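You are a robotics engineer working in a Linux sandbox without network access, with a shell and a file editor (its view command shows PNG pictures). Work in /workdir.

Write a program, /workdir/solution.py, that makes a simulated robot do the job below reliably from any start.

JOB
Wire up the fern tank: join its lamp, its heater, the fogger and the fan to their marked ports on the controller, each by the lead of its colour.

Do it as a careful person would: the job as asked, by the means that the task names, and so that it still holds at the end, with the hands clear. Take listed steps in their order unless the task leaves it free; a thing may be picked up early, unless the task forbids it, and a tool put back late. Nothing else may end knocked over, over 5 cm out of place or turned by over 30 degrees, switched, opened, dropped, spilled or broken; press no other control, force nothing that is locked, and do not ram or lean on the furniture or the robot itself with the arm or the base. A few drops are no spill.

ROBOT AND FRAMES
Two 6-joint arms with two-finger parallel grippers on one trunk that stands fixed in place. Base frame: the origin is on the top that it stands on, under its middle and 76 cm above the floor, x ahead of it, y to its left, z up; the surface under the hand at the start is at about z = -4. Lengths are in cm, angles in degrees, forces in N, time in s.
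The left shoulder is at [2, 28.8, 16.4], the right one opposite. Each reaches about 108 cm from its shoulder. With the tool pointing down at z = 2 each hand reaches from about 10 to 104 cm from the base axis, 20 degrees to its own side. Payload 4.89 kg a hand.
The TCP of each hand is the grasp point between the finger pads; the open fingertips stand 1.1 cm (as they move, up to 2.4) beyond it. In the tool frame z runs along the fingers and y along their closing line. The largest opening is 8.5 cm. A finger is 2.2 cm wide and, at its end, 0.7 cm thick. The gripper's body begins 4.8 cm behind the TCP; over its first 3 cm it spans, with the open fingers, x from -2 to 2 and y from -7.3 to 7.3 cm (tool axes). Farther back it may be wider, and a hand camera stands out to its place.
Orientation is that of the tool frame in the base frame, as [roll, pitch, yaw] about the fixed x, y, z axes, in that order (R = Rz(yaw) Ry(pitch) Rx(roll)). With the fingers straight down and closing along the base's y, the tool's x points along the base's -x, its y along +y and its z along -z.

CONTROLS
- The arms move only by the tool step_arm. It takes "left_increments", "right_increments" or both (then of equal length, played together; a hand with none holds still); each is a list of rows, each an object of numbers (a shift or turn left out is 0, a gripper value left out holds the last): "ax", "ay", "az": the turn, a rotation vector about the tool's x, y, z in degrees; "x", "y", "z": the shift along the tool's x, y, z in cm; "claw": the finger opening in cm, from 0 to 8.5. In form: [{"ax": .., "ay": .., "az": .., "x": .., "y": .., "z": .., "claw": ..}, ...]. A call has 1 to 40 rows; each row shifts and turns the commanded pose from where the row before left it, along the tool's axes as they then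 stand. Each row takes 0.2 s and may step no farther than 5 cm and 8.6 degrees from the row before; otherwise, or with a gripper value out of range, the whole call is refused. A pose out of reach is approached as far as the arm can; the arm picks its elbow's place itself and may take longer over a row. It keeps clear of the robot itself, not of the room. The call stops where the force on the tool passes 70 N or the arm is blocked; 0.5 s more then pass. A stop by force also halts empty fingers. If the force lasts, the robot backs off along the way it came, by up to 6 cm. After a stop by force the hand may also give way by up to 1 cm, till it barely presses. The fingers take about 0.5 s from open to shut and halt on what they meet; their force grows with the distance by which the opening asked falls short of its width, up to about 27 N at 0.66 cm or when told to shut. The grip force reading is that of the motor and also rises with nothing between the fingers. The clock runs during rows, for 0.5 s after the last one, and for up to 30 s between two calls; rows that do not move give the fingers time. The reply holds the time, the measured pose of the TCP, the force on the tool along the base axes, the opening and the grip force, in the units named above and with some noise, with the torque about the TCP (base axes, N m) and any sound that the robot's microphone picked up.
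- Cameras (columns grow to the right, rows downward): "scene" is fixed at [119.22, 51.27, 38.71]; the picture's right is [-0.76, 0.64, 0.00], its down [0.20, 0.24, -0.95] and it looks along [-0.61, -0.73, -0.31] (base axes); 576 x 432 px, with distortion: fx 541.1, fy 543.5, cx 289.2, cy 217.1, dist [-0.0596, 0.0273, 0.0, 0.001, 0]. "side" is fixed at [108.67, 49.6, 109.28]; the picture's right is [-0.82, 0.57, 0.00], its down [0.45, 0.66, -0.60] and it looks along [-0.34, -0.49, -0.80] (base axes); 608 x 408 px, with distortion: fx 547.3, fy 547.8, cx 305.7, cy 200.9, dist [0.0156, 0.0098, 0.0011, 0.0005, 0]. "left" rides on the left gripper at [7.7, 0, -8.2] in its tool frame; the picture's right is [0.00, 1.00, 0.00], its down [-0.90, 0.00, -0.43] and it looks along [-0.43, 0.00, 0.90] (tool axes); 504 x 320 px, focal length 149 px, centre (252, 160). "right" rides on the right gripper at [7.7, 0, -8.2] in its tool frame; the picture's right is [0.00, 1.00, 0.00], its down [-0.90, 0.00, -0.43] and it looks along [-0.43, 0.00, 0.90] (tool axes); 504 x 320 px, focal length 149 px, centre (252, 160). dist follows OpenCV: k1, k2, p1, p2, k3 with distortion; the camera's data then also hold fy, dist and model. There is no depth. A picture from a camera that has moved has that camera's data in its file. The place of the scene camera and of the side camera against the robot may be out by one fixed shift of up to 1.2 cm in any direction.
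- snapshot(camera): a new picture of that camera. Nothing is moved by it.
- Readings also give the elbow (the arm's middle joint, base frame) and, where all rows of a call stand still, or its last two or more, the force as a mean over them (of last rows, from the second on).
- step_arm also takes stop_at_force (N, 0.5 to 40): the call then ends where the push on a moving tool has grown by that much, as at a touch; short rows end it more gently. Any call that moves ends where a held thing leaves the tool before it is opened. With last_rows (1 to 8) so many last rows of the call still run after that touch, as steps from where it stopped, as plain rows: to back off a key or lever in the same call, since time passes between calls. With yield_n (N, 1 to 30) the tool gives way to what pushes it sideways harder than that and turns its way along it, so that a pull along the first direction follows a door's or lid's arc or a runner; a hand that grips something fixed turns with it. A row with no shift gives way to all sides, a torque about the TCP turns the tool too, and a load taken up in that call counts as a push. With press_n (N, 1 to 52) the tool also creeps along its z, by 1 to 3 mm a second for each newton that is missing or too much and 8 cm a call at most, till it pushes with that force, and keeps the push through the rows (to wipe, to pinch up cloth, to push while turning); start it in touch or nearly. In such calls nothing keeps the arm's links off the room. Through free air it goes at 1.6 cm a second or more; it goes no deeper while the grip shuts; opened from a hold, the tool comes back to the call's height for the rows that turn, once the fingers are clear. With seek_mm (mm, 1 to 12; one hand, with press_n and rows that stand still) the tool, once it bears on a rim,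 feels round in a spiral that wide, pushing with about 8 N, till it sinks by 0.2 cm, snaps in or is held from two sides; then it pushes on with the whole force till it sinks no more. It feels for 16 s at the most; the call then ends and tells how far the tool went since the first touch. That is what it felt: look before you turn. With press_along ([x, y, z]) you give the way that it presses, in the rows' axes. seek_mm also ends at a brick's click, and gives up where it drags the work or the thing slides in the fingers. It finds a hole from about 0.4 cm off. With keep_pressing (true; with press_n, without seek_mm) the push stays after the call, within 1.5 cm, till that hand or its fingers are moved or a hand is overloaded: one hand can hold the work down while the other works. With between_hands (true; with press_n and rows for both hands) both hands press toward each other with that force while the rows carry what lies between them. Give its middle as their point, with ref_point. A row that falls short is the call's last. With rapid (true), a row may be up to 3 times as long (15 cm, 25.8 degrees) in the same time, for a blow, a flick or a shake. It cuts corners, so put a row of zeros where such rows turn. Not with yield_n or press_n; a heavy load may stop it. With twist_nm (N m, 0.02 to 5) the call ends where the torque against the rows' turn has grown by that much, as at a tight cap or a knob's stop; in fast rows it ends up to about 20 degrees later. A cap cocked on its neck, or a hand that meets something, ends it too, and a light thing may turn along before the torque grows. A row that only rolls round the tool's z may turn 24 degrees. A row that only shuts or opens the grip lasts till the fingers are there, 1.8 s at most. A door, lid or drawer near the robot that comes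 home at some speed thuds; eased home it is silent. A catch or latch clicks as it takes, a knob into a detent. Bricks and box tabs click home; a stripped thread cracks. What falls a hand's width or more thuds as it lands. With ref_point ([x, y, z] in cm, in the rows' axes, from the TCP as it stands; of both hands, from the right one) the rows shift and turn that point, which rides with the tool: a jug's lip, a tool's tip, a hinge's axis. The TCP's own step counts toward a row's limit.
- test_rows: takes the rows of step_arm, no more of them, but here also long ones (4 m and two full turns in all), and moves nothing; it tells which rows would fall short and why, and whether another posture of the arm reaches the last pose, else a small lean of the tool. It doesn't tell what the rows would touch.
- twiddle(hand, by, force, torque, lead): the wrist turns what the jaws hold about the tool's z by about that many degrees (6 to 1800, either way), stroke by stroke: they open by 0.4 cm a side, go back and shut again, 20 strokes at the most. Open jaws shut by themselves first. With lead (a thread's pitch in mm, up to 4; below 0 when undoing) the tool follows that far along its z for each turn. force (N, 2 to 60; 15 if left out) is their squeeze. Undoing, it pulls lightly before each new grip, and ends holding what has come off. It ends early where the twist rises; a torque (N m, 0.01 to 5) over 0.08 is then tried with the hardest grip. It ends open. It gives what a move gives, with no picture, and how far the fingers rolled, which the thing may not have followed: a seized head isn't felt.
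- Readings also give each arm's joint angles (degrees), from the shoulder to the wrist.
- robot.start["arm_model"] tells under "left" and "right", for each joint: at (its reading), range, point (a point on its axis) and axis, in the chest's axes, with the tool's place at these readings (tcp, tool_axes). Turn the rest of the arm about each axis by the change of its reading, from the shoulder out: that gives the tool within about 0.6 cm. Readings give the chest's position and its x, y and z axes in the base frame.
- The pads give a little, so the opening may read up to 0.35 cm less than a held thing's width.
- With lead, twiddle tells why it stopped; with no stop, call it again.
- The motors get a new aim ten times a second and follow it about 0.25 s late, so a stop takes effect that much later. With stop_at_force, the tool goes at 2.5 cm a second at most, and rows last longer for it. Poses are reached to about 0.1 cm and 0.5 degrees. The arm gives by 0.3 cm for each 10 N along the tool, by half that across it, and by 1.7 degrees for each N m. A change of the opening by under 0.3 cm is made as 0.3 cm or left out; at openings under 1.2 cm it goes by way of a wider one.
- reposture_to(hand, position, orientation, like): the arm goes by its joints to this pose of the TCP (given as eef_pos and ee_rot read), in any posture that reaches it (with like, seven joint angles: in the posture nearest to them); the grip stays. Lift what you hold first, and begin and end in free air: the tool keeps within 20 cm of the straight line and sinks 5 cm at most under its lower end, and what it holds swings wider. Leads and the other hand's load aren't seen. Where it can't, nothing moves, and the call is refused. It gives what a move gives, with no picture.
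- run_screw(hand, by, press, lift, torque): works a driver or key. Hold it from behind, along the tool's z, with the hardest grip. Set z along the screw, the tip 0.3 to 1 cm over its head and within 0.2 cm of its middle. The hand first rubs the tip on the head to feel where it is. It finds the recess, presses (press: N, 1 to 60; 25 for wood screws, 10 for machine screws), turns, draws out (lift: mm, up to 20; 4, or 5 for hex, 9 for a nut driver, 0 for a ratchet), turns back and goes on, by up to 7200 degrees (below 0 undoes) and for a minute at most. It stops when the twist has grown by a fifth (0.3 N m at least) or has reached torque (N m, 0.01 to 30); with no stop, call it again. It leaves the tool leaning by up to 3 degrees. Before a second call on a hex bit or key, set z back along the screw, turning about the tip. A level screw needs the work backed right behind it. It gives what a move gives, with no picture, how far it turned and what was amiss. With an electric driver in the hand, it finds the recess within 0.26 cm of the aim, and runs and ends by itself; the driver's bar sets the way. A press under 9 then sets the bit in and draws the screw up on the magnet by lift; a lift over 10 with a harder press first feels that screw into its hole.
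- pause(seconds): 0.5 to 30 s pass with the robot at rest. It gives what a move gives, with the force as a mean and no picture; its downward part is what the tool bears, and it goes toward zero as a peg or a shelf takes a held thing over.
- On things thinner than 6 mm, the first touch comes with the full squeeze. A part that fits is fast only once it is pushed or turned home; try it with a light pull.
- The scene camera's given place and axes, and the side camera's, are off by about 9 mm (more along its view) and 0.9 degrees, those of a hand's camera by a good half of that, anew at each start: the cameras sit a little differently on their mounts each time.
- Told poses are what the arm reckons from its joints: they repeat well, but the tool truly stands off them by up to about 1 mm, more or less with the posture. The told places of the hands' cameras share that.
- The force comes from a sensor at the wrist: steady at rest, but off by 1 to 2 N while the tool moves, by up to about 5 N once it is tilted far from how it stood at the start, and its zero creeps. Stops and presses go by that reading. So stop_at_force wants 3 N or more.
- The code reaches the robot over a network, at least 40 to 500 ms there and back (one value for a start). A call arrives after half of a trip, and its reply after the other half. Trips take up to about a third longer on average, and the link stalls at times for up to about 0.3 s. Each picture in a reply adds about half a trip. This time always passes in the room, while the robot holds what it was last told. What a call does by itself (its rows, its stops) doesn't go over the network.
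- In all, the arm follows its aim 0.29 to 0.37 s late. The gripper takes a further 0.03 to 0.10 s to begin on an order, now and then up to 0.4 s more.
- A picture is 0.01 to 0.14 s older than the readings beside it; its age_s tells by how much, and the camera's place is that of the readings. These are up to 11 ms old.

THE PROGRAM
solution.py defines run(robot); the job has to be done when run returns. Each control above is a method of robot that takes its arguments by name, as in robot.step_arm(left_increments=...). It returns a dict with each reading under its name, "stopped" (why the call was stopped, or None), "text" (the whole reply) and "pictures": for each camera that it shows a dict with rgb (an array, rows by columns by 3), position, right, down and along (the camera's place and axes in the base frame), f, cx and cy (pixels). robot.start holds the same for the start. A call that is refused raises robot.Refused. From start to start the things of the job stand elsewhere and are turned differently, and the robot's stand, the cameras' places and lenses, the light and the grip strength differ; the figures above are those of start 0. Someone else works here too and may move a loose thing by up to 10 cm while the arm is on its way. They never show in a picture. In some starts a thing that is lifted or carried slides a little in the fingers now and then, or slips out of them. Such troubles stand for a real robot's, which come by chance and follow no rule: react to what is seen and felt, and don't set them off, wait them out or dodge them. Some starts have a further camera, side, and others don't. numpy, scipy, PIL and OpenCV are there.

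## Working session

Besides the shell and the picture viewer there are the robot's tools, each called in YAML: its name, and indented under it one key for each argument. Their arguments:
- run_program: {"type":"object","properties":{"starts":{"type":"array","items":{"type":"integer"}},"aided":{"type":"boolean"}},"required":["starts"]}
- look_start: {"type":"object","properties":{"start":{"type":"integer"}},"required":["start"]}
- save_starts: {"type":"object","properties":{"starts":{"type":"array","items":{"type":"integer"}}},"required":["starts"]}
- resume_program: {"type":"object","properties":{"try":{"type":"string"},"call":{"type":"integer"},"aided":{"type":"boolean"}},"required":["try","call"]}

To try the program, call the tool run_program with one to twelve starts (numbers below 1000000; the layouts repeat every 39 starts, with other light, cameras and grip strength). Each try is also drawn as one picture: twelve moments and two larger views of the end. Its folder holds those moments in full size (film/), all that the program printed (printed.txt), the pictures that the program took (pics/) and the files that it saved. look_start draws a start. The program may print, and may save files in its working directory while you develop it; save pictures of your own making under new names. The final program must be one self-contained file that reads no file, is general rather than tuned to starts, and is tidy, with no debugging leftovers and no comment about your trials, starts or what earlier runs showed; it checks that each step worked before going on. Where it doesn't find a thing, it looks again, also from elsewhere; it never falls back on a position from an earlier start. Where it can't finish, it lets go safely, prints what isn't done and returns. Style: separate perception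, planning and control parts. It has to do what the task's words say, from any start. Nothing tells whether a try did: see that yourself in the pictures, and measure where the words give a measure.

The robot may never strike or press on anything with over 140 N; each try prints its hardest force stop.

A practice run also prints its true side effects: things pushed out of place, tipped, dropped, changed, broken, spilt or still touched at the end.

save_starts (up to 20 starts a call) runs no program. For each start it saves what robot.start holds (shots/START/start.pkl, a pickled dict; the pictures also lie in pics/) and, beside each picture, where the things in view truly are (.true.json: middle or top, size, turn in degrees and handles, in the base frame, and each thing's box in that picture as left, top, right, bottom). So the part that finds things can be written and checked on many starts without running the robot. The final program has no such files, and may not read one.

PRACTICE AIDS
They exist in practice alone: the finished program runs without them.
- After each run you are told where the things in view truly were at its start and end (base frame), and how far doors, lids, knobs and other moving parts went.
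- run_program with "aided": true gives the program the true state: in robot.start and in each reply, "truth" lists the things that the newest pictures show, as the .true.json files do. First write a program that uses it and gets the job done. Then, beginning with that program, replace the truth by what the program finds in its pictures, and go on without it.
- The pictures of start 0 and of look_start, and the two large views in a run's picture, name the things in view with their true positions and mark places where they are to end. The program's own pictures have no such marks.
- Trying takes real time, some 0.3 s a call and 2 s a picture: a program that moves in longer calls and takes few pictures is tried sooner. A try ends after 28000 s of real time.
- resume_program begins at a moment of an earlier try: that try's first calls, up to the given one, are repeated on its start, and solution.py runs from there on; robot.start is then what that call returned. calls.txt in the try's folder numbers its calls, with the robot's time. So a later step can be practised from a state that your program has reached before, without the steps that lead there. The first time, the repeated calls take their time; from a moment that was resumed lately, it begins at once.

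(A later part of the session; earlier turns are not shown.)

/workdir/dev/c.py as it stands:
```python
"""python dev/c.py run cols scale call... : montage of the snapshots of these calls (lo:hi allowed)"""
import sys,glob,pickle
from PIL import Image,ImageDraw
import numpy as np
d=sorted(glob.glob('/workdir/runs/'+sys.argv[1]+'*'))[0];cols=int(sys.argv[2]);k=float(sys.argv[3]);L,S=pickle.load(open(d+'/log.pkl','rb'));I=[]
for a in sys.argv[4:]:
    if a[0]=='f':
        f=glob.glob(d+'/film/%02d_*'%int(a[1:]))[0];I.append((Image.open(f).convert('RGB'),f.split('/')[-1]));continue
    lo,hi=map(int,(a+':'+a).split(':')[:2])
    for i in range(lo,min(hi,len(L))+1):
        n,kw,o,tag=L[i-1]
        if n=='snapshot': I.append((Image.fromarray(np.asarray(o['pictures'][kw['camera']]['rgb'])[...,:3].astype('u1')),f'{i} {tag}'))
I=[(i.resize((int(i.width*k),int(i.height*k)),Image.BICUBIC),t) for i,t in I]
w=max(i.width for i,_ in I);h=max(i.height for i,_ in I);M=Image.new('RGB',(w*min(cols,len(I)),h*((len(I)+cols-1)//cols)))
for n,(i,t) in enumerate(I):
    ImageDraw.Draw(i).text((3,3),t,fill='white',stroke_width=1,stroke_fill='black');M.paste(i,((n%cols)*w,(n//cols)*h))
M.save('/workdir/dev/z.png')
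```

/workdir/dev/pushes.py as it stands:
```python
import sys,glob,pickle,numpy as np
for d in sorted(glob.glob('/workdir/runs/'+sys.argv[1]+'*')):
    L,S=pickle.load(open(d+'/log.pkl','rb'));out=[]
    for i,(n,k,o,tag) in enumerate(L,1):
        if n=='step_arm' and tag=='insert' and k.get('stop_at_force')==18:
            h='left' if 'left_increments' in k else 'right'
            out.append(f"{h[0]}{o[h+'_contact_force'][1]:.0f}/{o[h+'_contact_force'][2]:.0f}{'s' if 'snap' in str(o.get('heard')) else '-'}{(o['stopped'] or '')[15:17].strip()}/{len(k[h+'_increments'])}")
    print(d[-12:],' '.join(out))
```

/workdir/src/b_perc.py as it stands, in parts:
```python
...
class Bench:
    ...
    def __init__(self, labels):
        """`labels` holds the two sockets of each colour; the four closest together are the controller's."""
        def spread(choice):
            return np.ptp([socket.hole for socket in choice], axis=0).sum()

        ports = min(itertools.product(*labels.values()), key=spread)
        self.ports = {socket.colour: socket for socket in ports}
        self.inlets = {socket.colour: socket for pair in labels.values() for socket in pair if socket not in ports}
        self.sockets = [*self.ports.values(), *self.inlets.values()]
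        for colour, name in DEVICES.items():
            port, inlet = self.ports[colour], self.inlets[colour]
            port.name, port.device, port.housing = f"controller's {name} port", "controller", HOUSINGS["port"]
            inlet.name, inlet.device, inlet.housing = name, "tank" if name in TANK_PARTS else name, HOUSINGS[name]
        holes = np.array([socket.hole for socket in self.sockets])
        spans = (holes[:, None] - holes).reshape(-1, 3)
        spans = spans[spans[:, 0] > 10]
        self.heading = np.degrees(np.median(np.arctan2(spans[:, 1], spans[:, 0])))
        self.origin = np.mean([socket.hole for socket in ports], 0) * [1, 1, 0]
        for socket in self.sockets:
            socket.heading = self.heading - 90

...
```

run_program:
  starts: [117,118,119,120,122,123,124,126,127,128,129,130]
  aided: true

```text
start 117: the program ran to its end; ended at 471 s after 268 calls; force stops 0; side effects: none; picture: runs/043_start117/film.png
truly, at the start (base frame, cm): blue lead middle [65.7, -17.1, -2.7]; blue barrel plug middle [91.8, -17.3, -2.3], turned 80.0 degrees; blue barrel plug middle [39.6, -16.9, -2.3], turned -79.0 degrees; yellow lead middle [69.8, -13.7, -2.7]; yellow barrel plug middle [95.8, -13.9, -2.3], turned 83.0 degrees; yellow barrel plug middle [43.7, -13.6, -2.3], turned -79.0 degrees; green lead middle [65.7, -10.3, -2.7]; green barrel plug middle [91.8, -10.5, -2.3], turned 87.0 degrees; green barrel plug middle [39.7, -10.1, -2.3], turned -81.0 degrees; red lead middle [69.8, -6.9, -2.7]; red barrel plug middle [95.9, -7.1, -2.3], turned 86.0 degrees; red barrel plug middle [43.7, -6.8, -2.3], turned -76.0 degrees; airing fan middle [35.2, -26.1, 3.9], turned 180.0 degrees; fogger middle [47.7, -26.2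, 6.0], turned 180.0 degrees; climate set board middle [67.7, -18.3, -1.2], turned 180.0 degrees; controller middle [75.7, -26.4, 0.5], turned 180.0 degrees
truly, at the end (base frame, cm): blue lead middle [62.8, -8.2, -1.5]; blue barrel plug middle [78.0, -20.0, 0.4], turned 179.0 degrees; blue barrel plug middle [47.7, -19.8, 0.0], turned 179.0 degrees; yellow lead middle [89.5, -7.9, 3.0]; yellow barrel plug middle [92.7, -20.1, 13.4], turned -2.0 degrees; yellow barrel plug middle [82.5, -20.0, 0.4], turned 174.0 degrees; green lead middle [52.5, -9.1, -1.7]; green barrel plug middle [69.0, -20.0, 0.4], turned -129.0 degrees; green barrel plug middle [35.2, -19.7, 0.0], turned -126.0 degrees; red lead middle [81.8, -7.1, -1.8]; red barrel plug middle [92.7, -20.1, -0.4], turned -3.0 degrees; red barrel plug middle [73.5, -20.0, 0.4], turned 88.0 degrees; fern tank middle [98.2, -26.5, 6.5], turned 180.0 degrees; dial middle [125.0, -41.0, 16.8], turned to 0.0 degrees (shut 0.0, open 355.0); kitchen timer middle [125.0, -41.0, 13.7], turned -180.0 degrees; yellow t-shirt middle [93.0, -46.0, -0.8], its own corners (two of the hem, then the upper outer ends) [[92.5, -38.1, -3.9], [93.3, -45.3, -3.9], [83.1, -50.9, -3.9], [100.6, -40.5, -3.9]], the middle of its top edge [90.7, -54.3, -3.5], 20% lying open
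truly, parts that move: dial turns from 0 (shut) to 355 (open) degrees: 0 at the start, 0 to 0 on the way, 0 at the end
Taking the yellow lead again: the plug needs a better grasp.
All four leads are plugged in at both ends.
end 470.8 s 268 calls; filled 8

start 118: the program ran to its end; ended at 494 s after 250 calls; force stops 0; side effects: none; picture: runs/043_start118/film.png
truly, at the start (base frame, cm): blue lead middle [67.4, -18.3, -2.7]; blue barrel plug middle [93.5, -19.1, -2.3], turned 78.0 degrees; blue barrel plug middle [41.3, -17.5, -2.3], turned -80.0 degrees; yellow lead middle [71.5, -15.0, -2.7]; yellow barrel plug middle [97.6, -15.8, -2.3], turned 82.0 degrees; yellow barrel plug middle [45.4, -14.2, -2.3], turned -80.0 degrees; green lead middle [67.6, -11.4, -2.7]; green barrel plug middle [93.7, -12.3, -2.3], turned 86.0 degrees; green barrel plug middle [41.5, -10.7, -2.3], turned -83.0 degrees; red lead middle [71.7, -8.2, -2.7]; red barrel plug middle [97.8, -9.0, -2.3], turned 84.0 degrees; red barrel plug middle [45.7, -7.4, -2.3], turned -77.0 degrees; airing fan middle [36.6, -26.5, 3.9], turned 178.0 degrees; fogger middle [49.1, -26.9, 6.0], turned 178.0 degrees; climate set board middle [69.4, -19.5, -1.2], turned 178.0 degrees
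truly, at the end (base frame, cm): blue lead middle [64.7, -9.3, -1.5]; blue barrel plug middle [79.6, -21.5, 0.4], turned 178.0 degrees; blue barrel plug middle [49.3, -20.5, 0.0], turned 178.0 degrees; yellow lead middle [90.9, -9.6, 3.0]; yellow barrel plug middle [94.3, -21.9, 13.4], turned -3.0 degrees; yellow barrel plug middle [84.1, -21.6, 0.4], turned 177.0 degrees; green lead middle [54.3, -9.9, -1.8]; green barrel plug middle [70.6, -21.2, 0.4], turned -170.0 degrees; green barrel plug middle [36.8, -20.1, -0.1], turned 85.0 degrees; red lead middle [83.5, -8.7, -1.8]; red barrel plug middle [94.3, -21.9, -0.4], turned -3.0 degrees; red barrel plug middle [75.1, -21.3, 0.4], turned 50.0 degrees; fern tank middle [99.6, -28.5, 6.5], turned 178.0 degrees; dial middle [125.0, -41.0, 16.8], turned to 0.0 degrees (shut 0.0, open 355.0); kitchen timer middle [125.0, -41.0, 13.7], turned -180.0 degrees; yellow t-shirt middle [93.0, -46.0, -0.8], its own corners (two of the hem, then the upper outer ends) [[92.5, -38.1, -3.9], [93.3, -45.3, -3.9], [83.1, -50.9, -3.9], [100.6, -40.5, -3.9]], the middle of its top edge [90.7, -54.3, -3.5], 20% lying open
truly, parts that move: dial turns from 0 (shut) to 355 (open) degrees: 0 at the start, 0 to 0 on the way, 0 at the end
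All four leads are plugged in at both ends.
end 493.7 s 250 calls; filled 8

start 119: the program ran to its end; ended at 494 s after 270 calls; force stops 0; side effects: none; picture: runs/043_start119/film.png
truly, at the start (base frame, cm): blue lead middle [66.7, -17.6, -2.7]; blue barrel plug middle [92.8, -17.2, -2.3], turned 59.0 degrees; blue barrel plug middle [40.6, -17.9, -2.3], turned -68.0 degrees; yellow lead middle [70.7, -14.1, -2.7]; yellow barrel plug middle [96.7, -13.8, -2.3], turned 75.0 degrees; yellow barrel plug middle [44.6, -14.5, -2.3], turned -64.0 degrees; green lead middle [66.6, -10.7, -2.7]; green barrel plug middle [92.7, -10.4, -2.3], turned 84.0 degrees; green barrel plug middle [40.6, -11.1, -2.3], turned -57.0 degrees; red lead middle [70.6, -7.3, -2.7]; red barrel plug middle [96.7, -7.0, -2.3], turned 84.0 degrees; red barrel plug middle [44.5, -7.7, -2.3], turned -37.0 degrees; fogger middle [49.1, -26.6, 6.0], turned 178.0 degrees; airing fan middle [36.3, -27.2, 3.9], turned -179.0 degrees; climate set board middle [68.7, -18.7, -1.2], turned -179.0 degrees; controller middle [76.8, -26.6, 0.5], turned -179.0 degrees
truly, at the end (base frame, cm): blue lead middle [63.7, -8.6, -1.6]; blue barrel plug middle [79.0, -20.2, 0.4], turned -179.0 degrees; blue barrel plug middle [49.1, -20.5, 0.0], turned -180.0 degrees; yellow lead middle [90.0, -7.3, 3.9]; yellow barrel plug middle [93.8, -20.0, 13.4], turned -1.0 degrees; yellow barrel plug middle [83.5, -20.2, 0.4], turned -179.0 degrees; green lead middle [53.2, -9.8, -1.7]; green barrel plug middle [70.0, -20.4, 0.4], turned -167.0 degrees; green barrel plug middle [36.2, -20.8, 0.0], turned 6.0 degrees; red lead middle [82.0, -7.4, -1.8]; red barrel plug middle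 [93.8, -20.0, -0.4], turned -1.0 degrees; red barrel plug middle [74.5, -20.3, 0.4], turned 37.0 degrees; fern tank middle [99.4, -26.4, 6.5], turned -179.0 degrees; dial middle [125.0, -41.0, 16.8], turned to 0.0 degrees (shut 0.0, open 355.0); kitchen timer middle [125.0, -41.0, 13.7], turned -180.0 degrees; yellow t-shirt middle [92.9, -46.0, -0.8], its own corners (two of the hem, then the upper outer ends) [[92.5, -38.1, -3.9], [93.3, -45.3, -3.9], [83.1, -50.9, -3.9], [100.6, -40.5, -3.9]], the middle of its top edge [90.7, -54.4, -3.5], 20% lying open
truly, parts that move: dial turns from 0 (shut) to 355 (open) degrees: 0 at the start, 0 to 0 on the way, 0 at the end
Taking the yellow lead again: the plug needs a better grasp.
All four leads are plugged in at both ends.
end 493.4 s 270 calls; filled 8

start 120: the program ran to its end; ended at 515 s after 274 calls; force stops 0; side effects: none; picture: runs/043_start120/film.png
truly, at the start (base frame, cm): blue lead middle [60.9, -17.7, -2.7]; blue barrel plug middle [87.0, -17.3, -2.3], turned 81.0 degrees; blue barrel plug middle [34.8, -18.1, -2.3], turned -78.0 degrees; yellow lead middle [64.9, -14.2, -2.7]; yellow barrel plug middle [90.9, -13.8, -2.3], turned 85.0 degrees; yellow barrel plug middle [38.8, -14.6, -2.3], turned -78.0 degrees; green lead middle [60.8, -10.9, -2.7]; green barrel plug middle [86.9, -10.5, -2.3], turned 89.0 degrees; green barrel plug middle [34.7, -11.3, -2.3], turned -80.0 degrees; red lead middle [64.7, -7.4, -2.7]; red barrel plug middle [90.8, -7.0, -2.3], turned 87.0 degrees; red barrel plug middle [38.7, -7.8, -2.3], turned -75.0 degrees; fogger middle [43.0, -27.2, 6.0], turned -179.0 degrees; airing fan middle [30.5, -27.4, 3.9], turned -179.0 degrees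; climate set board middle [62.9, -18.9, -1.2], turned -179.0 degrees; controller middle [71.0, -26.7, 0.5], turned -179.0 degrees
truly, at the end (base frame, cm): blue lead middle [57.7, -8.9, -1.5]; blue barrel plug middle [73.2, -20.3, 0.4], turned -179.0 degrees; blue barrel plug middle [42.9, -20.8, 0.0], turned -179.0 degrees; yellow lead middle [84.4, -7.4, 3.8]; yellow barrel plug middle [88.0, -20.1, 13.4], turned -3.0 degrees; yellow barrel plug middle [77.7, -20.3, 0.4], turned -179.0 degrees; green lead middle [47.4, -10.0, -1.7]; green barrel plug middle [64.2, -20.5, 0.4], turned -39.0 degrees; green barrel plug middle [30.4, -21.0, 0.0], turned -162.0 degrees; red lead middle [76.3, -7.4, -1.8]; red barrel plug middle [87.9, -20.1, -0.4], turned -4.0 degrees; red barrel plug middle [68.7, -20.4, 0.4], turned 133.0 degrees; dial middle [120.0, -41.0, 16.8], turned to 0.0 degrees (shut 0.0, open 355.0); fern tank middle [93.5, -26.4, 6.5], turned -179.0 degrees; kitchen timer middle [120.0, -41.0, 13.7], turned -180.0 degrees; yellow t-shirt middle [87.9, -46.0, -0.8], its own corners (two of the hem, then the upper outer ends) [[87.5, -38.1, -3.9], [88.3, -45.3, -3.9], [78.1, -50.9, -3.9], [95.6, -40.5, -3.9]], the middle of its top edge [85.7, -54.4, -3.5], 20% lying open
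truly, parts that move: kitchen scale tare button slides from 0 (shut) to 2 (open) mm: -0 at the start, -0 to -0 on the way, -0 at the end; dial turns from 0 (shut) to 355 (open) degrees: 0 at the start, 0 to 0 on the way, 0 at the end
Taking the yellow lead again: the plug needs a better grasp.
All four leads are plugged in at both ends.
end 515.2 s 274 calls; filled 8

start 122: the program ran to its end; ended at 454 s after 246 calls; force stops 0; side effects: none; picture: runs/043_start122/film.png
truly, at the start (base frame, cm): blue lead middle [66.4, -16.0, -2.7]; blue barrel plug middle [92.5, -17.0, -2.3], turned 78.0 degrees; blue barrel plug middle [40.4, -15.1, -2.3], turned -81.0 degrees; yellow lead middle [70.6, -12.7, -2.7]; yellow barrel plug middle [96.6, -13.7, -2.3], turned 82.0 degrees; yellow barrel plug middle [44.5, -11.8, -2.3], turned -81.0 degrees; green lead middle [66.7, -9.2, -2.7]; green barrel plug middle [92.7, -10.2, -2.3], turned 85.0 degrees; green barrel plug middle [40.6, -8.3, -2.3], turned -83.0 degrees; red lead middle [70.8, -6.0, -2.7]; red barrel plug middle [96.8, -6.9, -2.3], turned 84.0 degrees; red barrel plug middle [44.7, -5.0, -2.3], turned -78.0 degrees; fogger middle [48.1, -24.6, 6.0], turned 178.0 degrees; airing fan middle [35.6, -24.1, 3.9], turned 178.0 degrees; climate set board middle [68.4, -17.3, -1.2], turned 178.0 degrees; controller middle [76.1, -25.6, 0.5], turned 178.0 degrees
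truly, at the end (base frame, cm): blue lead middle [63.7, -7.0, -1.5]; blue barrel plug middle [78.6, -19.3, 0.4], turned 178.0 degrees; blue barrel plug middle [48.3, -18.2, 0.0], turned 178.0 degrees; yellow lead middle [90.1, -7.5, 2.9]; yellow barrel plug middle [93.3, -19.8, 13.4], turned -4.0 degrees; yellow barrel plug middle [83.1, -19.5, 0.4], turned 174.0 degrees; green lead middle [53.6, -7.6, -1.7]; green barrel plug middle [69.6, -19.0, 0.4], turned -57.0 degrees; green barrel plug middle [35.8, -17.8, 0.0], turned -168.0 degrees; red lead middle [82.6, -6.5, -1.8]; red barrel plug middle [93.3, -19.8, -0.4], turned -3.0 degrees; red barrel plug middle [74.1, -19.1, 0.4], turned 12.0 degrees; fern tank middle [98.6, -26.4, 6.5], turned 178.0 degrees; dial middle [125.0, -41.0, 16.8], turned to 0.0 degrees (shut 0.0, open 355.0); kitchen timer middle [125.0, -41.0, 13.7], turned -180.0 degrees; yellow t-shirt middle [92.9, -46.0, -0.8], its own corners (two of the hem, then the upper outer ends) [[92.5, -38.1, -3.9], [93.3, -45.3, -3.9], [83.1, -50.9, -3.9], [100.6, -40.5, -3.9]], the middle of its top edge [90.7, -54.4, -3.5], 20% lying open
truly, parts that move: dial turns from 0 (shut) to 355 (open) degrees: 0 at the start, 0 to 0 on the way, 0 at the end
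 ! #140 lay_down  row 7 ( 
All four leads are plugged in at both ends.
end 454.1 s 246 calls; filled 8

start 123: the program ran to its end; ended at 529 s after 250 calls; force stops 0; side effects: none; picture: runs/043_start123/film.png
truly, at the start (base frame, cm): blue lead middle [67.1, -17.9, -2.7]; blue barrel plug middle [93.1, -18.3, -2.3], turned 79.0 degrees; blue barrel plug middle [41.0, -17.6, -2.3], turned -79.0 degrees; yellow lead middle [71.1, -14.5, -2.7]; yellow barrel plug middle [97.2, -14.9, -2.3], turned 83.0 degrees; yellow barrel plug middle [45.0, -14.2, -2.3], turned -79.0 degrees; green lead middle [67.1, -11.1, -2.7]; green barrel plug middle [93.2, -11.5, -2.3], turned 87.0 degrees; green barrel plug middle [41.1, -10.8, -2.3], turned -82.0 degrees; red lead middle [71.2, -7.8, -2.7]; red barrel plug middle [97.3, -8.1, -2.3], turned 85.0 degrees; red barrel plug middle [45.1, -7.4, -2.3], turned -76.0 degrees; airing fan middle [36.4, -26.7, 3.9], turned 179.0 degrees; fogger middle [48.9, -26.9, 6.0], turned 179.0 degrees; plant guide card middle [-12.1, -23.3, 6.8], turned 82.0 degrees
truly, at the end (base frame, cm): blue lead middle [64.2, -9.0, -1.5]; blue barrel plug middle [79.3, -20.9, 0.4], turned 179.0 degrees; blue barrel plug middle [49.1, -20.5, 0.0], turned 179.0 degrees; yellow lead middle [90.4, -8.7, 2.9]; yellow barrel plug middle [94.0, -21.0, 13.4], turned -4.0 degrees; yellow barrel plug middle [83.8, -21.0, 0.4], turned 175.0 degrees; green lead middle [53.9, -9.8, -1.8]; green barrel plug middle [70.3, -20.8, 0.4], turned -123.0 degrees; green barrel plug middle [36.6, -20.3, 0.0], turned 174.0 degrees; red lead middle [83.1, -8.0, -1.8]; red barrel plug middle [94.0, -21.0, -0.4], turned -2.0 degrees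; red barrel plug middle [74.8, -20.9, 0.4], turned 30.0 degrees; fern tank middle [99.4, -27.5, 6.5], turned 179.0 degrees; dial middle [125.0, -41.0, 16.8], turned to 0.0 degrees (shut 0.0, open 355.0); kitchen timer middle [125.0, -41.0, 13.7], turned -180.0 degrees; yellow t-shirt middle [93.0, -46.0, -0.8], its own corners (two of the hem, then the upper outer ends) [[92.5, -38.1, -3.9], [93.3, -45.3, -3.9], [83.1, -50.9, -3.9], [100.6, -40.5, -3.9]], the middle of its top edge [90.7, -54.3, -3.5], 20% lying open
truly, parts that move: kitchen scale tare button slides from 0 (shut) to 2 (open) mm: -0 at the start, -0 to -0 on the way, -0 at the end; dial turns from 0 (shut) to 355 (open) degrees: 0 at the start, 0 to 0 on the way, 0 at the end
All four leads are plugged in at both ends.
end 528.5 s 250 calls; filled 8

start 124: the program ran to its end; ended at 457 s after 255 calls; force stops 0; side effects: none; picture: runs/043_start124/film.png
truly, at the start (base frame, cm): blue lead middle [66.9, -17.7, -2.7]; blue barrel plug middle [93.0, -17.3, -2.3], turned 81.0 degrees; blue barrel plug middle [40.8, -18.0, -2.3], turned -78.0 degrees; yellow lead middle [70.9, -14.2, -2.7]; yellow barrel plug middle [96.9, -13.9, -2.3], turned 85.0 degrees; yellow barrel plug middle [44.8, -14.6, -2.3], turned -78.0 degrees; green lead middle [66.8, -10.8, -2.7]; green barrel plug middle [92.9, -10.5, -2.3], turned 88.0 degrees; green barrel plug middle [40.7, -11.2, -2.3], turned -80.0 degrees; red lead middle [70.7, -7.4, -2.7]; red barrel plug middle [96.8, -7.1, -2.3], turned 87.0 degrees; red barrel plug middle [44.7, -7.8, -2.3], turned -75.0 degrees; airing fan middle [36.5, -27.3, 3.9], turned -179.0 degrees; fogger middle [49.0, -27.1, 6.0], turned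 -179.0 degrees; climate set board middle [68.9, -18.8, -1.2], turned -179.0 degrees
truly, at the end (base frame, cm): blue lead middle [63.9, -8.8, -1.6]; blue barrel plug middle [79.2, -20.3, 0.4], turned -179.0 degrees; blue barrel plug middle [48.9, -20.7, 0.0], turned -180.0 degrees; yellow lead middle [90.3, -8.0, 3.0]; yellow barrel plug middle [93.9, -20.1, 13.4], turned -1.0 degrees; yellow barrel plug middle [83.7, -20.3, 0.4], turned 176.0 degrees; green lead middle [53.5, -9.9, -1.8]; green barrel plug middle [70.2, -20.5, 0.4], turned -33.0 degrees; green barrel plug middle [36.4, -20.9, 0.0], turned 111.0 degrees; red lead middle [82.7, -7.4, -1.8]; red barrel plug middle [93.9, -20.1, -0.4], turned -1.0 degrees; red barrel plug middle [74.7, -20.4, 0.4], turned 132.0 degrees; fern tank middle [99.5, -26.5, 6.5], turned -179.0 degrees; dial middle [125.0, -41.0, 16.8], turned to 0.0 degrees (shut 0.0, open 355.0); kitchen timer middle [125.0, -41.0, 13.7], turned -180.0 degrees; yellow t-shirt middle [93.0, -46.0, -0.8], its own corners (two of the hem, then the upper outer ends) [[92.5, -38.1, -3.9], [93.3, -45.3, -3.9], [83.1, -50.9, -3.9], [100.6, -40.5, -3.9]], the middle of its top edge [90.7, -54.3, -3.5], 20% lying open
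truly, parts that move: kitchen scale tare button slides from 0 (shut) to 2 (open) mm: -0 at the start, -0 to -0 on the way, -0 at the end; dial turns from 0 (shut) to 355 (open) degrees: 0 at the start, 0 to 0 on the way, 0 at the end
All four leads are plugged in at both ends.
end 457.3 s 255 calls; filled 8

start 126: the program ran to its end; ended at 422 s after 250 calls; force stops 0; side effects: none; picture: runs/043_start126/film.png
truly, at the start (base frame, cm): blue lead middle [66.9, -16.9, -2.7]; blue barrel plug middle [92.9, -16.7, -2.3], turned 81.0 degrees; blue barrel plug middle [40.8, -17.1, -2.3], turned -78.0 degrees; yellow lead middle [70.9, -13.4, -2.7]; yellow barrel plug middle [96.9, -13.2, -2.3], turned 84.0 degrees; yellow barrel plug middle [44.8, -13.7, -2.3], turned -78.0 degrees; green lead middle [66.8, -10.0, -2.7]; green barrel plug middle [92.9, -9.9, -2.3], turned 88.0 degrees; green barrel plug middle [40.7, -10.3, -2.3], turned -80.0 degrees; red lead middle [70.8, -6.7, -2.7]; red barrel plug middle [96.8, -6.4, -2.3], turned 87.0 degrees; red barrel plug middle [44.7, -6.9, -2.3], turned -75.0 degrees; airing fan middle [36.4, -26.4, 3.9], turned -179.0 degrees; fogger middle [48.9, -26.3, 6.0], turned -179.0 degrees; plant guide card middle [-12.1, -23.3, 6.8], turned 82.0 degrees
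truly, at the end (base frame, cm): blue lead middle [63.7, -8.0, -1.5]; blue barrel plug middle [79.2, -19.6, 0.4], turned -179.0 degrees; blue barrel plug middle [48.9, -19.9, 0.0], turned -180.0 degrees; yellow lead middle [90.0, -7.2, 3.0]; yellow barrel plug middle [93.9, -19.4, 13.4], turned 0.0 degrees; yellow barrel plug middle [83.7, -19.6, 0.4], turned 178.0 degrees; green lead middle [53.5, -9.1, -1.7]; green barrel plug middle [70.2, -19.7, 0.4], turned -155.0 degrees; green barrel plug middle [36.4, -20.0, 0.0], turned -18.0 degrees; red lead middle [82.5, -6.7, -1.8]; red barrel plug middle [93.9, -19.4, -0.4], turned -1.0 degrees; red barrel plug middle [74.7, -19.7, 0.4], turned 50.0 degrees; fern tank middle [99.5, -25.8, 6.5], turned -179.0 degrees; dial middle [125.0, -41.0, 16.8], turned to 0.0 degrees (shut 0.0, open 355.0); kitchen timer middle [125.0, -41.0, 13.7], turned -180.0 degrees; yellow t-shirt middle [93.0, -46.0, -0.8], its own corners (two of the hem, then the upper outer ends) [[92.5, -38.1, -3.9], [93.3, -45.3, -3.9], [83.1, -50.9, -3.9], [100.6, -40.5, -3.9]], the middle of its top edge [90.7, -54.3, -3.5], 20% lying open
truly, parts that move: dial turns from 0 (shut) to 355 (open) degrees: 0 at the start, 0 to 0 on the way, 0 at the end
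All four leads are plugged in at both ends.
end 422.3 s 250 calls; filled 8

start 127: the program ran to its end; ended at 455 s after 268 calls; force stops 0; side effects: none; picture: runs/043_start127/film.png
truly, at the start (base frame, cm): blue lead middle [65.9, -16.9, -2.7]; blue barrel plug middle [92.0, -18.0, -2.3], turned 78.0 degrees; blue barrel plug middle [39.9, -15.8, -2.3], turned -81.0 degrees; yellow lead middle [70.1, -13.6, -2.7]; yellow barrel plug middle [96.1, -14.8, -2.3], turned 81.0 degrees; yellow barrel plug middle [44.0, -12.5, -2.3], turned -81.0 degrees; green lead middle [66.2, -10.1, -2.7]; green barrel plug middle [92.3, -11.3, -2.3], turned 85.0 degrees; green barrel plug middle [40.2, -9.0, -2.3], turned -83.0 degrees; red lead middle [70.4, -6.9, -2.7]; red barrel plug middle [96.4, -8.0, -2.3], turned 84.0 degrees; red barrel plug middle [44.3, -5.7, -2.3], turned -78.0 degrees; airing fan middle [35.1, -24.8, 3.9], turned 177.0 degrees; fogger middle [47.6, -25.3, 6.0], turned 177.0 degrees; climate set board middle [67.9, -18.2, -1.2], turned 177.0 degrees; controller middle [75.5, -26.5, 0.5], turned 177.0 degrees
truly, at the end (base frame, cm): blue lead middle [63.3, -7.9, -1.5]; blue barrel plug middle [78.2, -20.3, 0.4], turned 178.0 degrees; blue barrel plug middle [47.8, -18.9, 0.0], turned 178.0 degrees; yellow lead middle [89.7, -8.5, 3.0]; yellow barrel plug middle [92.8, -20.8, 13.4], turned -4.0 degrees; yellow barrel plug middle [82.7, -20.4, 0.4], turned 175.0 degrees; green lead middle [53.0, -8.4, -1.8]; green barrel plug middle [69.2, -19.9, 0.4], turned -157.0 degrees; green barrel plug middle [35.4, -18.4, 0.0], turned 143.0 degrees; red lead middle [82.1, -7.5, -1.8]; red barrel plug middle [92.8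, -20.8, -0.4], turned -4.0 degrees; red barrel plug middle [73.7, -20.0, 0.4], turned 50.0 degrees; fern tank middle [98.0, -27.5, 6.5], turned 177.0 degrees; dial middle [125.0, -41.0, 16.8], turned to 0.0 degrees (shut 0.0, open 355.0); kitchen timer middle [125.0, -41.0, 13.7], turned -180.0 degrees; yellow t-shirt middle [93.0, -46.0, -0.8], its own corners (two of the hem, then the upper outer ends) [[92.5, -38.1, -3.9], [93.3, -45.3, -3.9], [83.1, -50.9, -3.9], [100.6, -40.5, -3.9]], the middle of its top edge [90.7, -54.3, -3.5], 20% lying open
truly, parts that move: kitchen scale tare button slides from 0 (shut) to 2 (open) mm: -0 at the start, -0 to -0 on the way, -0 at the end; dial turns from 0 (shut) to 355 (open) degrees: 0 at the start, 0 to 0 on the way, 0 at the end
Taking the yellow lead again: the plug needs a better grasp.
All four leads are plugged in at both ends.
end 455.2 s 268 calls; filled 8

start 128: the program ran to its end; ended at 404 s after 246 calls; force stops 0; side effects: none; picture: runs/043_start128/film.png
truly, at the start (base frame, cm): blue lead middle [66.4, -17.0, -2.7]; blue barrel plug middle [92.4, -18.3, -2.3], turned 63.0 degrees; blue barrel plug middle [40.4, -15.8, -2.3], turned -74.0 degrees; yellow lead middle [70.6, -13.8, -2.7]; yellow barrel plug middle [96.6, -15.1, -2.3], turned 74.0 degrees; yellow barrel plug middle [44.5, -12.6, -2.3], turned -72.0 degrees; green lead middle [66.7, -10.2, -2.7]; green barrel plug middle [92.8, -11.5, -2.3], turned 81.0 degrees; green barrel plug middle [40.7, -9.0, -2.3], turned -70.0 degrees; red lead middle [70.9, -7.0, -2.7]; red barrel plug middle [96.9, -8.3, -2.3], turned 81.0 degrees; red barrel plug middle [44.9, -5.8, -2.3], turned -56.0 degrees; fogger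 middle [48.3, -25.1, 6.0], turned 176.0 degrees; airing fan middle [35.5, -24.7, 3.9], turned 177.0 degrees; climate set board middle [68.3, -18.3, -1.2], turned 177.0 degrees; controller middle [75.9, -26.7, 0.5], turned 177.0 degrees
truly, at the end (base frame, cm): blue lead middle [64.3, -7.8, -1.6]; blue barrel plug middle [78.5, -20.5, 0.4], turned 177.0 degrees; blue barrel plug middle [48.8, -18.9, 0.0], turned 176.0 degrees; yellow lead middle [90.4, -8.8, 3.1]; yellow barrel plug middle [93.2, -21.2, 13.4], turned -4.0 degrees; yellow barrel plug middle [83.0, -20.7, 0.4], turned 175.0 degrees; green lead middle [53.4, -8.5, -1.8]; green barrel plug middle [69.5, -20.0, 0.4], turned -168.0 degrees; green barrel plug middle [35.8, -18.4, 0.0], turned 149.0 degrees; red lead middle [82.7, -7.8, -1.8]; red barrel plug middle [93.2, -21.2, -0.4], turned -4.0 degrees; red barrel plug middle [74.0, -20.2, 0.4], turned 83.0 degrees; fern tank middle [98.4, -27.9, 6.5], turned 177.0 degrees; dial middle [125.0, -41.0, 16.8], turned to 0.0 degrees (shut 0.0, open 355.0); kitchen timer middle [125.0, -41.0, 13.7], turned -180.0 degrees; yellow t-shirt middle [92.9, -46.0, -0.8], its own corners (two of the hem, then the upper outer ends) [[92.5, -38.1, -3.9], [93.3, -45.3, -3.9], [83.1, -50.9, -3.9], [100.6, -40.5, -3.9]], the middle of its top edge [90.7, -54.4, -3.5], 20% lying open
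truly, parts that move: dial turns from 0 (shut) to 355 (open) degrees: 0 at the start, 0 to 0 on the way, 0 at the end
All four leads are plugged in at both ends.
end 403.8 s 246 calls; filled 8

start 129: the program ran to its end; ended at 566 s after 366 calls; force stops 0; side effects: none; picture: runs/043_start129/film.png
truly, at the start (base frame, cm): blue lead middle [61.2, -22.8, -2.7]; blue barrel plug middle [87.2, -22.2, -2.3], turned 82.0 degrees; blue barrel plug middle [35.1, -23.4, -2.3], turned -77.0 degrees; yellow lead middle [65.1, -19.2, -2.7]; yellow barrel plug middle [91.2, -18.7, -2.3], turned 85.0 degrees; yellow barrel plug middle [39.0, -19.9, -2.3], turned -77.0 degrees; green lead middle [61.0, -15.9, -2.7]; green barrel plug middle [87.1, -15.4, -2.3], turned 89.0 degrees; green barrel plug middle [34.9, -16.6, -2.3], turned -80.0 degrees; red lead middle [64.9, -12.5, -2.7]; red barrel plug middle [91.0, -11.9, -2.3], turned 87.0 degrees; red barrel plug middle [38.9, -13.1, -2.3], turned -74.0 degrees; fogger middle [43.4, -32.4, 6.0], turned -179.0 degrees; airing fan middle [30.9, -32.7, 3.9], turned -179.0 degrees; climate set board middle [63.2, -23.9, -1.2], turned -179.0 degrees; controller middle [71.4, -31.7, 0.5], turned -179.0 degrees
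truly, at the end (base frame, cm): blue lead middle [57.9, -13.9, -1.6]; blue barrel plug middle [73.5, -25.3, 0.4], turned -178.0 degrees; blue barrel plug middle [43.3, -26.0, 0.0], turned -179.0 degrees; yellow lead middle [84.7, -12.3, 3.8]; yellow barrel plug middle [88.2, -24.9, 13.4], turned -8.0 degrees; yellow barrel plug middle [78.0, -25.2, 0.4], turned -179.0 degrees; green lead middle [47.2, -15.2, -1.8]; green barrel plug middle [64.5, -25.5, 0.4], turned -128.0 degrees; green barrel plug middle [30.7, -26.3, 0.0], turned -96.0 degrees; red lead middle [76.4, -12.3, -1.9]; red barrel plug middle [88.2, -24.9, -0.4], turned -147.0 degrees; red barrel plug middle [68.9, -25.3, 0.3], turned 89.0 degrees; fern tank middle [93.9, -31.2, 6.5], turned -179.0 degrees; dial middle [120.0, -46.0, 16.8], turned to 0.0 degrees (shut 0.0, open 355.0); kitchen timer middle [120.0, -46.0, 13.7], turned -180.0 degrees; yellow t-shirt middle [88.0, -51.0, -0.8], its own corners (two of the hem, then the upper outer ends) [[87.5, -43.1, -3.9], [88.3, -50.3, -3.9], [78.1, -55.9, -3.9], [95.6, -45.5, -3.9]], the middle of its top edge [85.7, -59.3, -3.5], 20% lying open
truly, parts that move: dial turns from 0 (shut) to 355 (open) degrees: 0 at the start, 0 to 0 on the way, 0 at the end
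Taking the yellow lead again: the plug needs a better grasp.
Taking the green lead again: the plug needs a better grasp.
Taking the green lead again: the plug needs a better grasp.
Taking the green lead again: the plug needs a better grasp.
Taking the green lead again: the plug needs a better grasp.
Taking the green lead again: the plug needs a better grasp.
All four leads are plugged in at both ends.
end 565.5 s 366 calls; filled 8

start 130: the program ran to its end; ended at 484 s after 290 calls; force stops 0; side effects: none; picture: runs/043_start130/film.png
truly, at the start (base frame, cm): blue lead middle [60.9, -21.3, -2.7]; blue barrel plug middle [87.0, -21.8, -2.3], turned 79.0 degrees; blue barrel plug middle [34.9, -20.8, -2.3], turned -80.0 degrees; yellow lead middle [65.0, -18.0, -2.7]; yellow barrel plug middle [91.1, -18.5, -2.3], turned 83.0 degrees; yellow barrel plug middle [38.9, -17.5, -2.3], turned -80.0 degrees; green lead middle [61.0, -14.5, -2.7]; green barrel plug middle [87.1, -15.0, -2.3], turned 87.0 degrees; green barrel plug middle [35.0, -14.0, -2.3], turned -82.0 degrees; red lead middle [65.1, -11.2, -2.7]; red barrel plug middle [91.2, -11.7, -2.3], turned 85.0 degrees; red barrel plug middle [39.1, -10.7, -2.3], turned -77.0 degrees; fogger middle [42.8, -30.2, 6.0], turned 179.0 degrees; airing fan middle [30.3, -30.0, 3.9], turned 179.0 degrees; climate set board middle [62.9, -22.6, -1.2], turned 179.0 degrees; controller middle [70.8, -30.7, 0.5], turned 179.0 degrees
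truly, at the end (base frame, cm): blue lead middle [56.2, -13.2, -1.3]; blue barrel plug middle [73.1, -24.4, 0.4], turned 179.0 degrees; blue barrel plug middle [42.9, -23.8, 0.1], turned 179.0 degrees; yellow lead middle [84.9, -11.9, 3.7]; yellow barrel plug middle [87.9, -24.6, 13.4], turned -3.0 degrees; yellow barrel plug middle [77.6, -24.5, 0.4], turned 179.0 degrees; green lead middle [48.2, -13.2, -1.5]; green barrel plug middle [64.1, -24.2, 0.4], turned -83.0 degrees; green barrel plug middle [30.4, -23.6, 0.0], turned 6.0 degrees; red lead middle [77.6, -11.4, -1.7]; red barrel plug middle [87.9, -24.6, -0.4], turned -89.0 degrees; red barrel plug middle [68.6, -24.3, 0.4], turned 131.0 degrees; fern tank middle [93.3, -31.1, 6.5], turned 179.0 degrees; dial middle [120.0, -46.0, 16.8], turned to 0.0 degrees (shut 0.0, open 355.0); kitchen timer middle [120.0, -46.0, 13.7], turned -180.0 degrees; yellow t-shirt middle [88.0, -51.0, -0.8], its own corners (two of the hem, then the upper outer ends) [[87.5, -43.1, -3.9], [88.3, -50.3, -3.9], [78.1, -55.9, -3.9], [95.6, -45.5, -3.9]], the middle of its top edge [85.7, -59.3, -3.5], 20% lying open
truly, parts that move: kitchen scale tare button slides from 0 (shut) to 2 (open) mm: -0 at the start, -0 to -0 on the way, -0 at the end; dial turns from 0 (shut) to 355 (open) degrees: 0 at the start, 0 to 0 on the way, 0 at the end
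Taking the yellow lead again: the plug needs a better grasp.
 ! #234 pick  row 5 ( 
Taking the blue lead again: the plug needs a better grasp.
All four leads are plugged in at both ends.
end 483.8 s 290 calls; filled 8
```

```bash
cd /workdir; for d in runs/043_*; do echo == $d; grep -h "ODD\|SLID" $d/notes.txt | tr '\n' ';' | sed "s/controller's/c/g"; echo; done; python dev/pushes.py 043
```

```text
== runs/043_start117
SLID #196 lay_down -0.0,-0.1,-0.1,3.9;
== runs/043_start118
SLID #178 lay_down 0.2,-0.0,0.1,3.3;
== runs/043_start119

== runs/043_start120
SLID #103 lay_down 0.2,0.0,0.1,-2.7;
== runs/043_start122

== runs/043_start123

== runs/043_start124
SLID #183 lay_down 0.2,-0.1,-0.1,4.5;
== runs/043_start126

== runs/043_start127
SLID #198 lay_down 0.4,0.0,-0.1,3.0;
== runs/043_start128
SLID #139 lay_down 0.1,0.0,-0.1,5.9;SLID #174 lay_down 0.2,-0.0,-0.0,3.9;
== runs/043_start129

== runs/043_start130
SLID #200 lay_down -0.0,-0.1,0.0,3.7;
043_start117 r-1/-5s16/18 r2/-6s15/18 l1/-1s16/17 l0/-2s16/17 l2/-2s15/18 l1/-3s14/18 l1/-3s15/18 l2/-4s16/18
043_start118 r2/-1s16/18 r5/-3s16/18 l2/-2s15/18 l1/-0s14/18 l2/-0s15/18 l2/-2s14/17 l2/-2s15/18 l1/-2s14/17
043_start119 r4/-0s16/18 r7/-2s17/17 l0/0s16/17 l0/0s15/18 l0/0s14/17 l1/-1s15/18 l-1/-1s16/18 l1/-1s14/17
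043_start120 r0/-0s16/17 r3/-3s17/17 l2/-2s14/17 l2/-1s14/17 l1/-0s14/17 l2/-1s14/18 l2/-0s15/18 l1/-2s14/17
043_start122 r2/-3s16/18 r5/-3s17/18 l3/0s15/17 l3/0s15/17 l3/0s14/17 l2/1s15/18 l2/0s15/18 l3/0s15/17
043_start123 r2/-4s16/17 r6/-3s18/18 l1/-0s14/17 l1/-0s15/18 l1/-0s15/18 l1/0s15/18 l2/-1s14/18 l1/-0s14/18
043_start124 r0/-2s16/17 r4/-4s17/18 l3/-2s15/17 l2/-2s15/18 l3/-3s15/17 l2/-2s15/18 l2/-3s15/17 l2/-2s15/17
043_start126 r3/-1s17/17 r6/-3s18/18 l2/-2s14/18 l2/-2s14/17 l3/-2s15/18 l2/-5s14/18 l2/-2s14/18 l2/-2s14/18
043_start127 r2/-3s17/17 r6/-4s18/18 l-8/-4s12/17 l-9/-4s11/18 l1/-3s15/18 l1/-6s15/18 l1/-4s14/18 l-1/-4s13/17
043_start128 r0/-2s16/17 r3/-1s16/17 l2/1s15/18 l3/-2s14/17 l2/-2s14/18 l2/-1s14/18 l2/-1s14/17 l2/-0s14/17
043_start129 r1/1s16/18 r4/-1s17/18 l-2/-1s15/18 l-8/-3s12/17 l1/-1s15/18 l-0/-1s15/18 l1/0s14/17 l0/-2s13/18
043_start130 r1/-2s17/17 r5/-2s17/17 l-2/1s14/18 l-1/0s15/18 l-0/0s14/17 l0/-2s14/18 l0/-1s14/18 l-1/-0s14/18
```

```bash
cd /workdir && grep -v SLID runs/043_start129/notes.txt | sed -n 14,60p; python dev/c.py 043_start129 3 0.8 f6 f7 f8 f9 f10 f11
```

```text
#130 217s in controller's lamp port ('-1.4,0.0,-0.0', 91)
#134 222s found red -23.9,15.9 -170 sc 0.70 ('0.0,-0.0,0.1', 90)
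#141 234s held True -0.2,0.0,2.4 1.32 -0.0,0.0,-0.0,-0.0
#149 248s in controller's heater port ('-1.5,0.0,-0.1', 94)
#153 253s found green -36.0,11.3 180 sc 0.86 ('0.0,-0.0,0.1', 90)
#160 264s held False 0.1,0.0,2.9 1.32 -0.0,0.0,0.0,0.8
#170 284s laid -46.0,13.0,-2.3
#174 289s found green -13.7,12.9 -48 sc 0.84 ('-0.0,0.1,0.1', 90)
#180 298s held True -0.1,-0.0,2.5 1.28 -0.0,0.1,-0.0,-0.1
#188 311s in controller's fan port ('-1.4,0.0,-0.0', 90)
#192 316s found blue -36.1,4.5 -174 sc 0.82 ('-0.0,-0.1,0.1', 90)
#201 329s held False 0.1,-0.0,2.8 1.32 -0.0,-0.0,0.1,-2.1
#211 350s laid -32.0,8.9,-2.3
#215 354s found blue -14.0,11.1 -36 sc 0.83 ('0.0,0.1,0.1', 90)
#221 363s held True -0.0,0.0,2.5 1.28 0.1,0.0,0.0,-0.2
#229 376s in controller's fogger port ('-1.4,0.1,-0.0', 89)
#233 382s found blue -33.4,5.0 -127 sc 0.85 ('-0.1,-0.0,0.1', 90)
#240 391s held True -0.1,0.0,2.5 1.32 -0.1,0.0,-0.0,-0.0
#248 404s in fogger ('-1.4,-0.0,0.0', 90)
#252 408s found green -45.8,14.8 -160 sc 0.84 ('-0.1,-0.1,0.1', 90)
#259 418s held False 0.1,0.0,2.8 1.32 0.0,0.0,0.0,0.7
#267 429s laid -42.0,11.0,-2.2
#271 434s found green -42.2,10.9 -149 sc 0.83 ('-0.1,-0.1,0.1', 90)
#277 444s held False 0.2,-0.0,2.8 1.32 0.0,-0.0,0.1,-0.1
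#285 454s laid -40.0,7.0,-2.2
#289 459s found green -40.1,6.9 -133 sc 0.84 ('-0.1,-0.1,0.1', 90)
#295 468s held False 0.1,0.0,2.8 1.32 -0.0,0.0,-0.0,0.8
#303 479s laid -36.1,7.0,-2.2
#307 483s found green -36.4,7.0 -118 sc 0.85 ('-0.1,-0.0,0.1', 90)
#313 492s held False 0.1,-0.0,2.9 1.28 -0.0,0.0,0.0,0.4
#321 503s laid -30.4,6.9,-2.3
#325 507s found green -30.7,6.9 -99 sc 0.87 ('-0.0,0.0,0.1', 90)
#331 515s held False 0.1,-0.0,2.9 1.32 -0.0,0.0,0.0,0.6
#339 526s laid -34.7,11.0,-2.2
#343 529s found green -34.8,10.9 -100 sc 0.87 ('-0.1,0.1,0.1', 90)
#349 538s held False 0.1,0.0,2.8 1.28 -0.1,0.0,-0.1,0.5
#357 550s in fan ('-1.4,-0.0,-0.0', 90)
```

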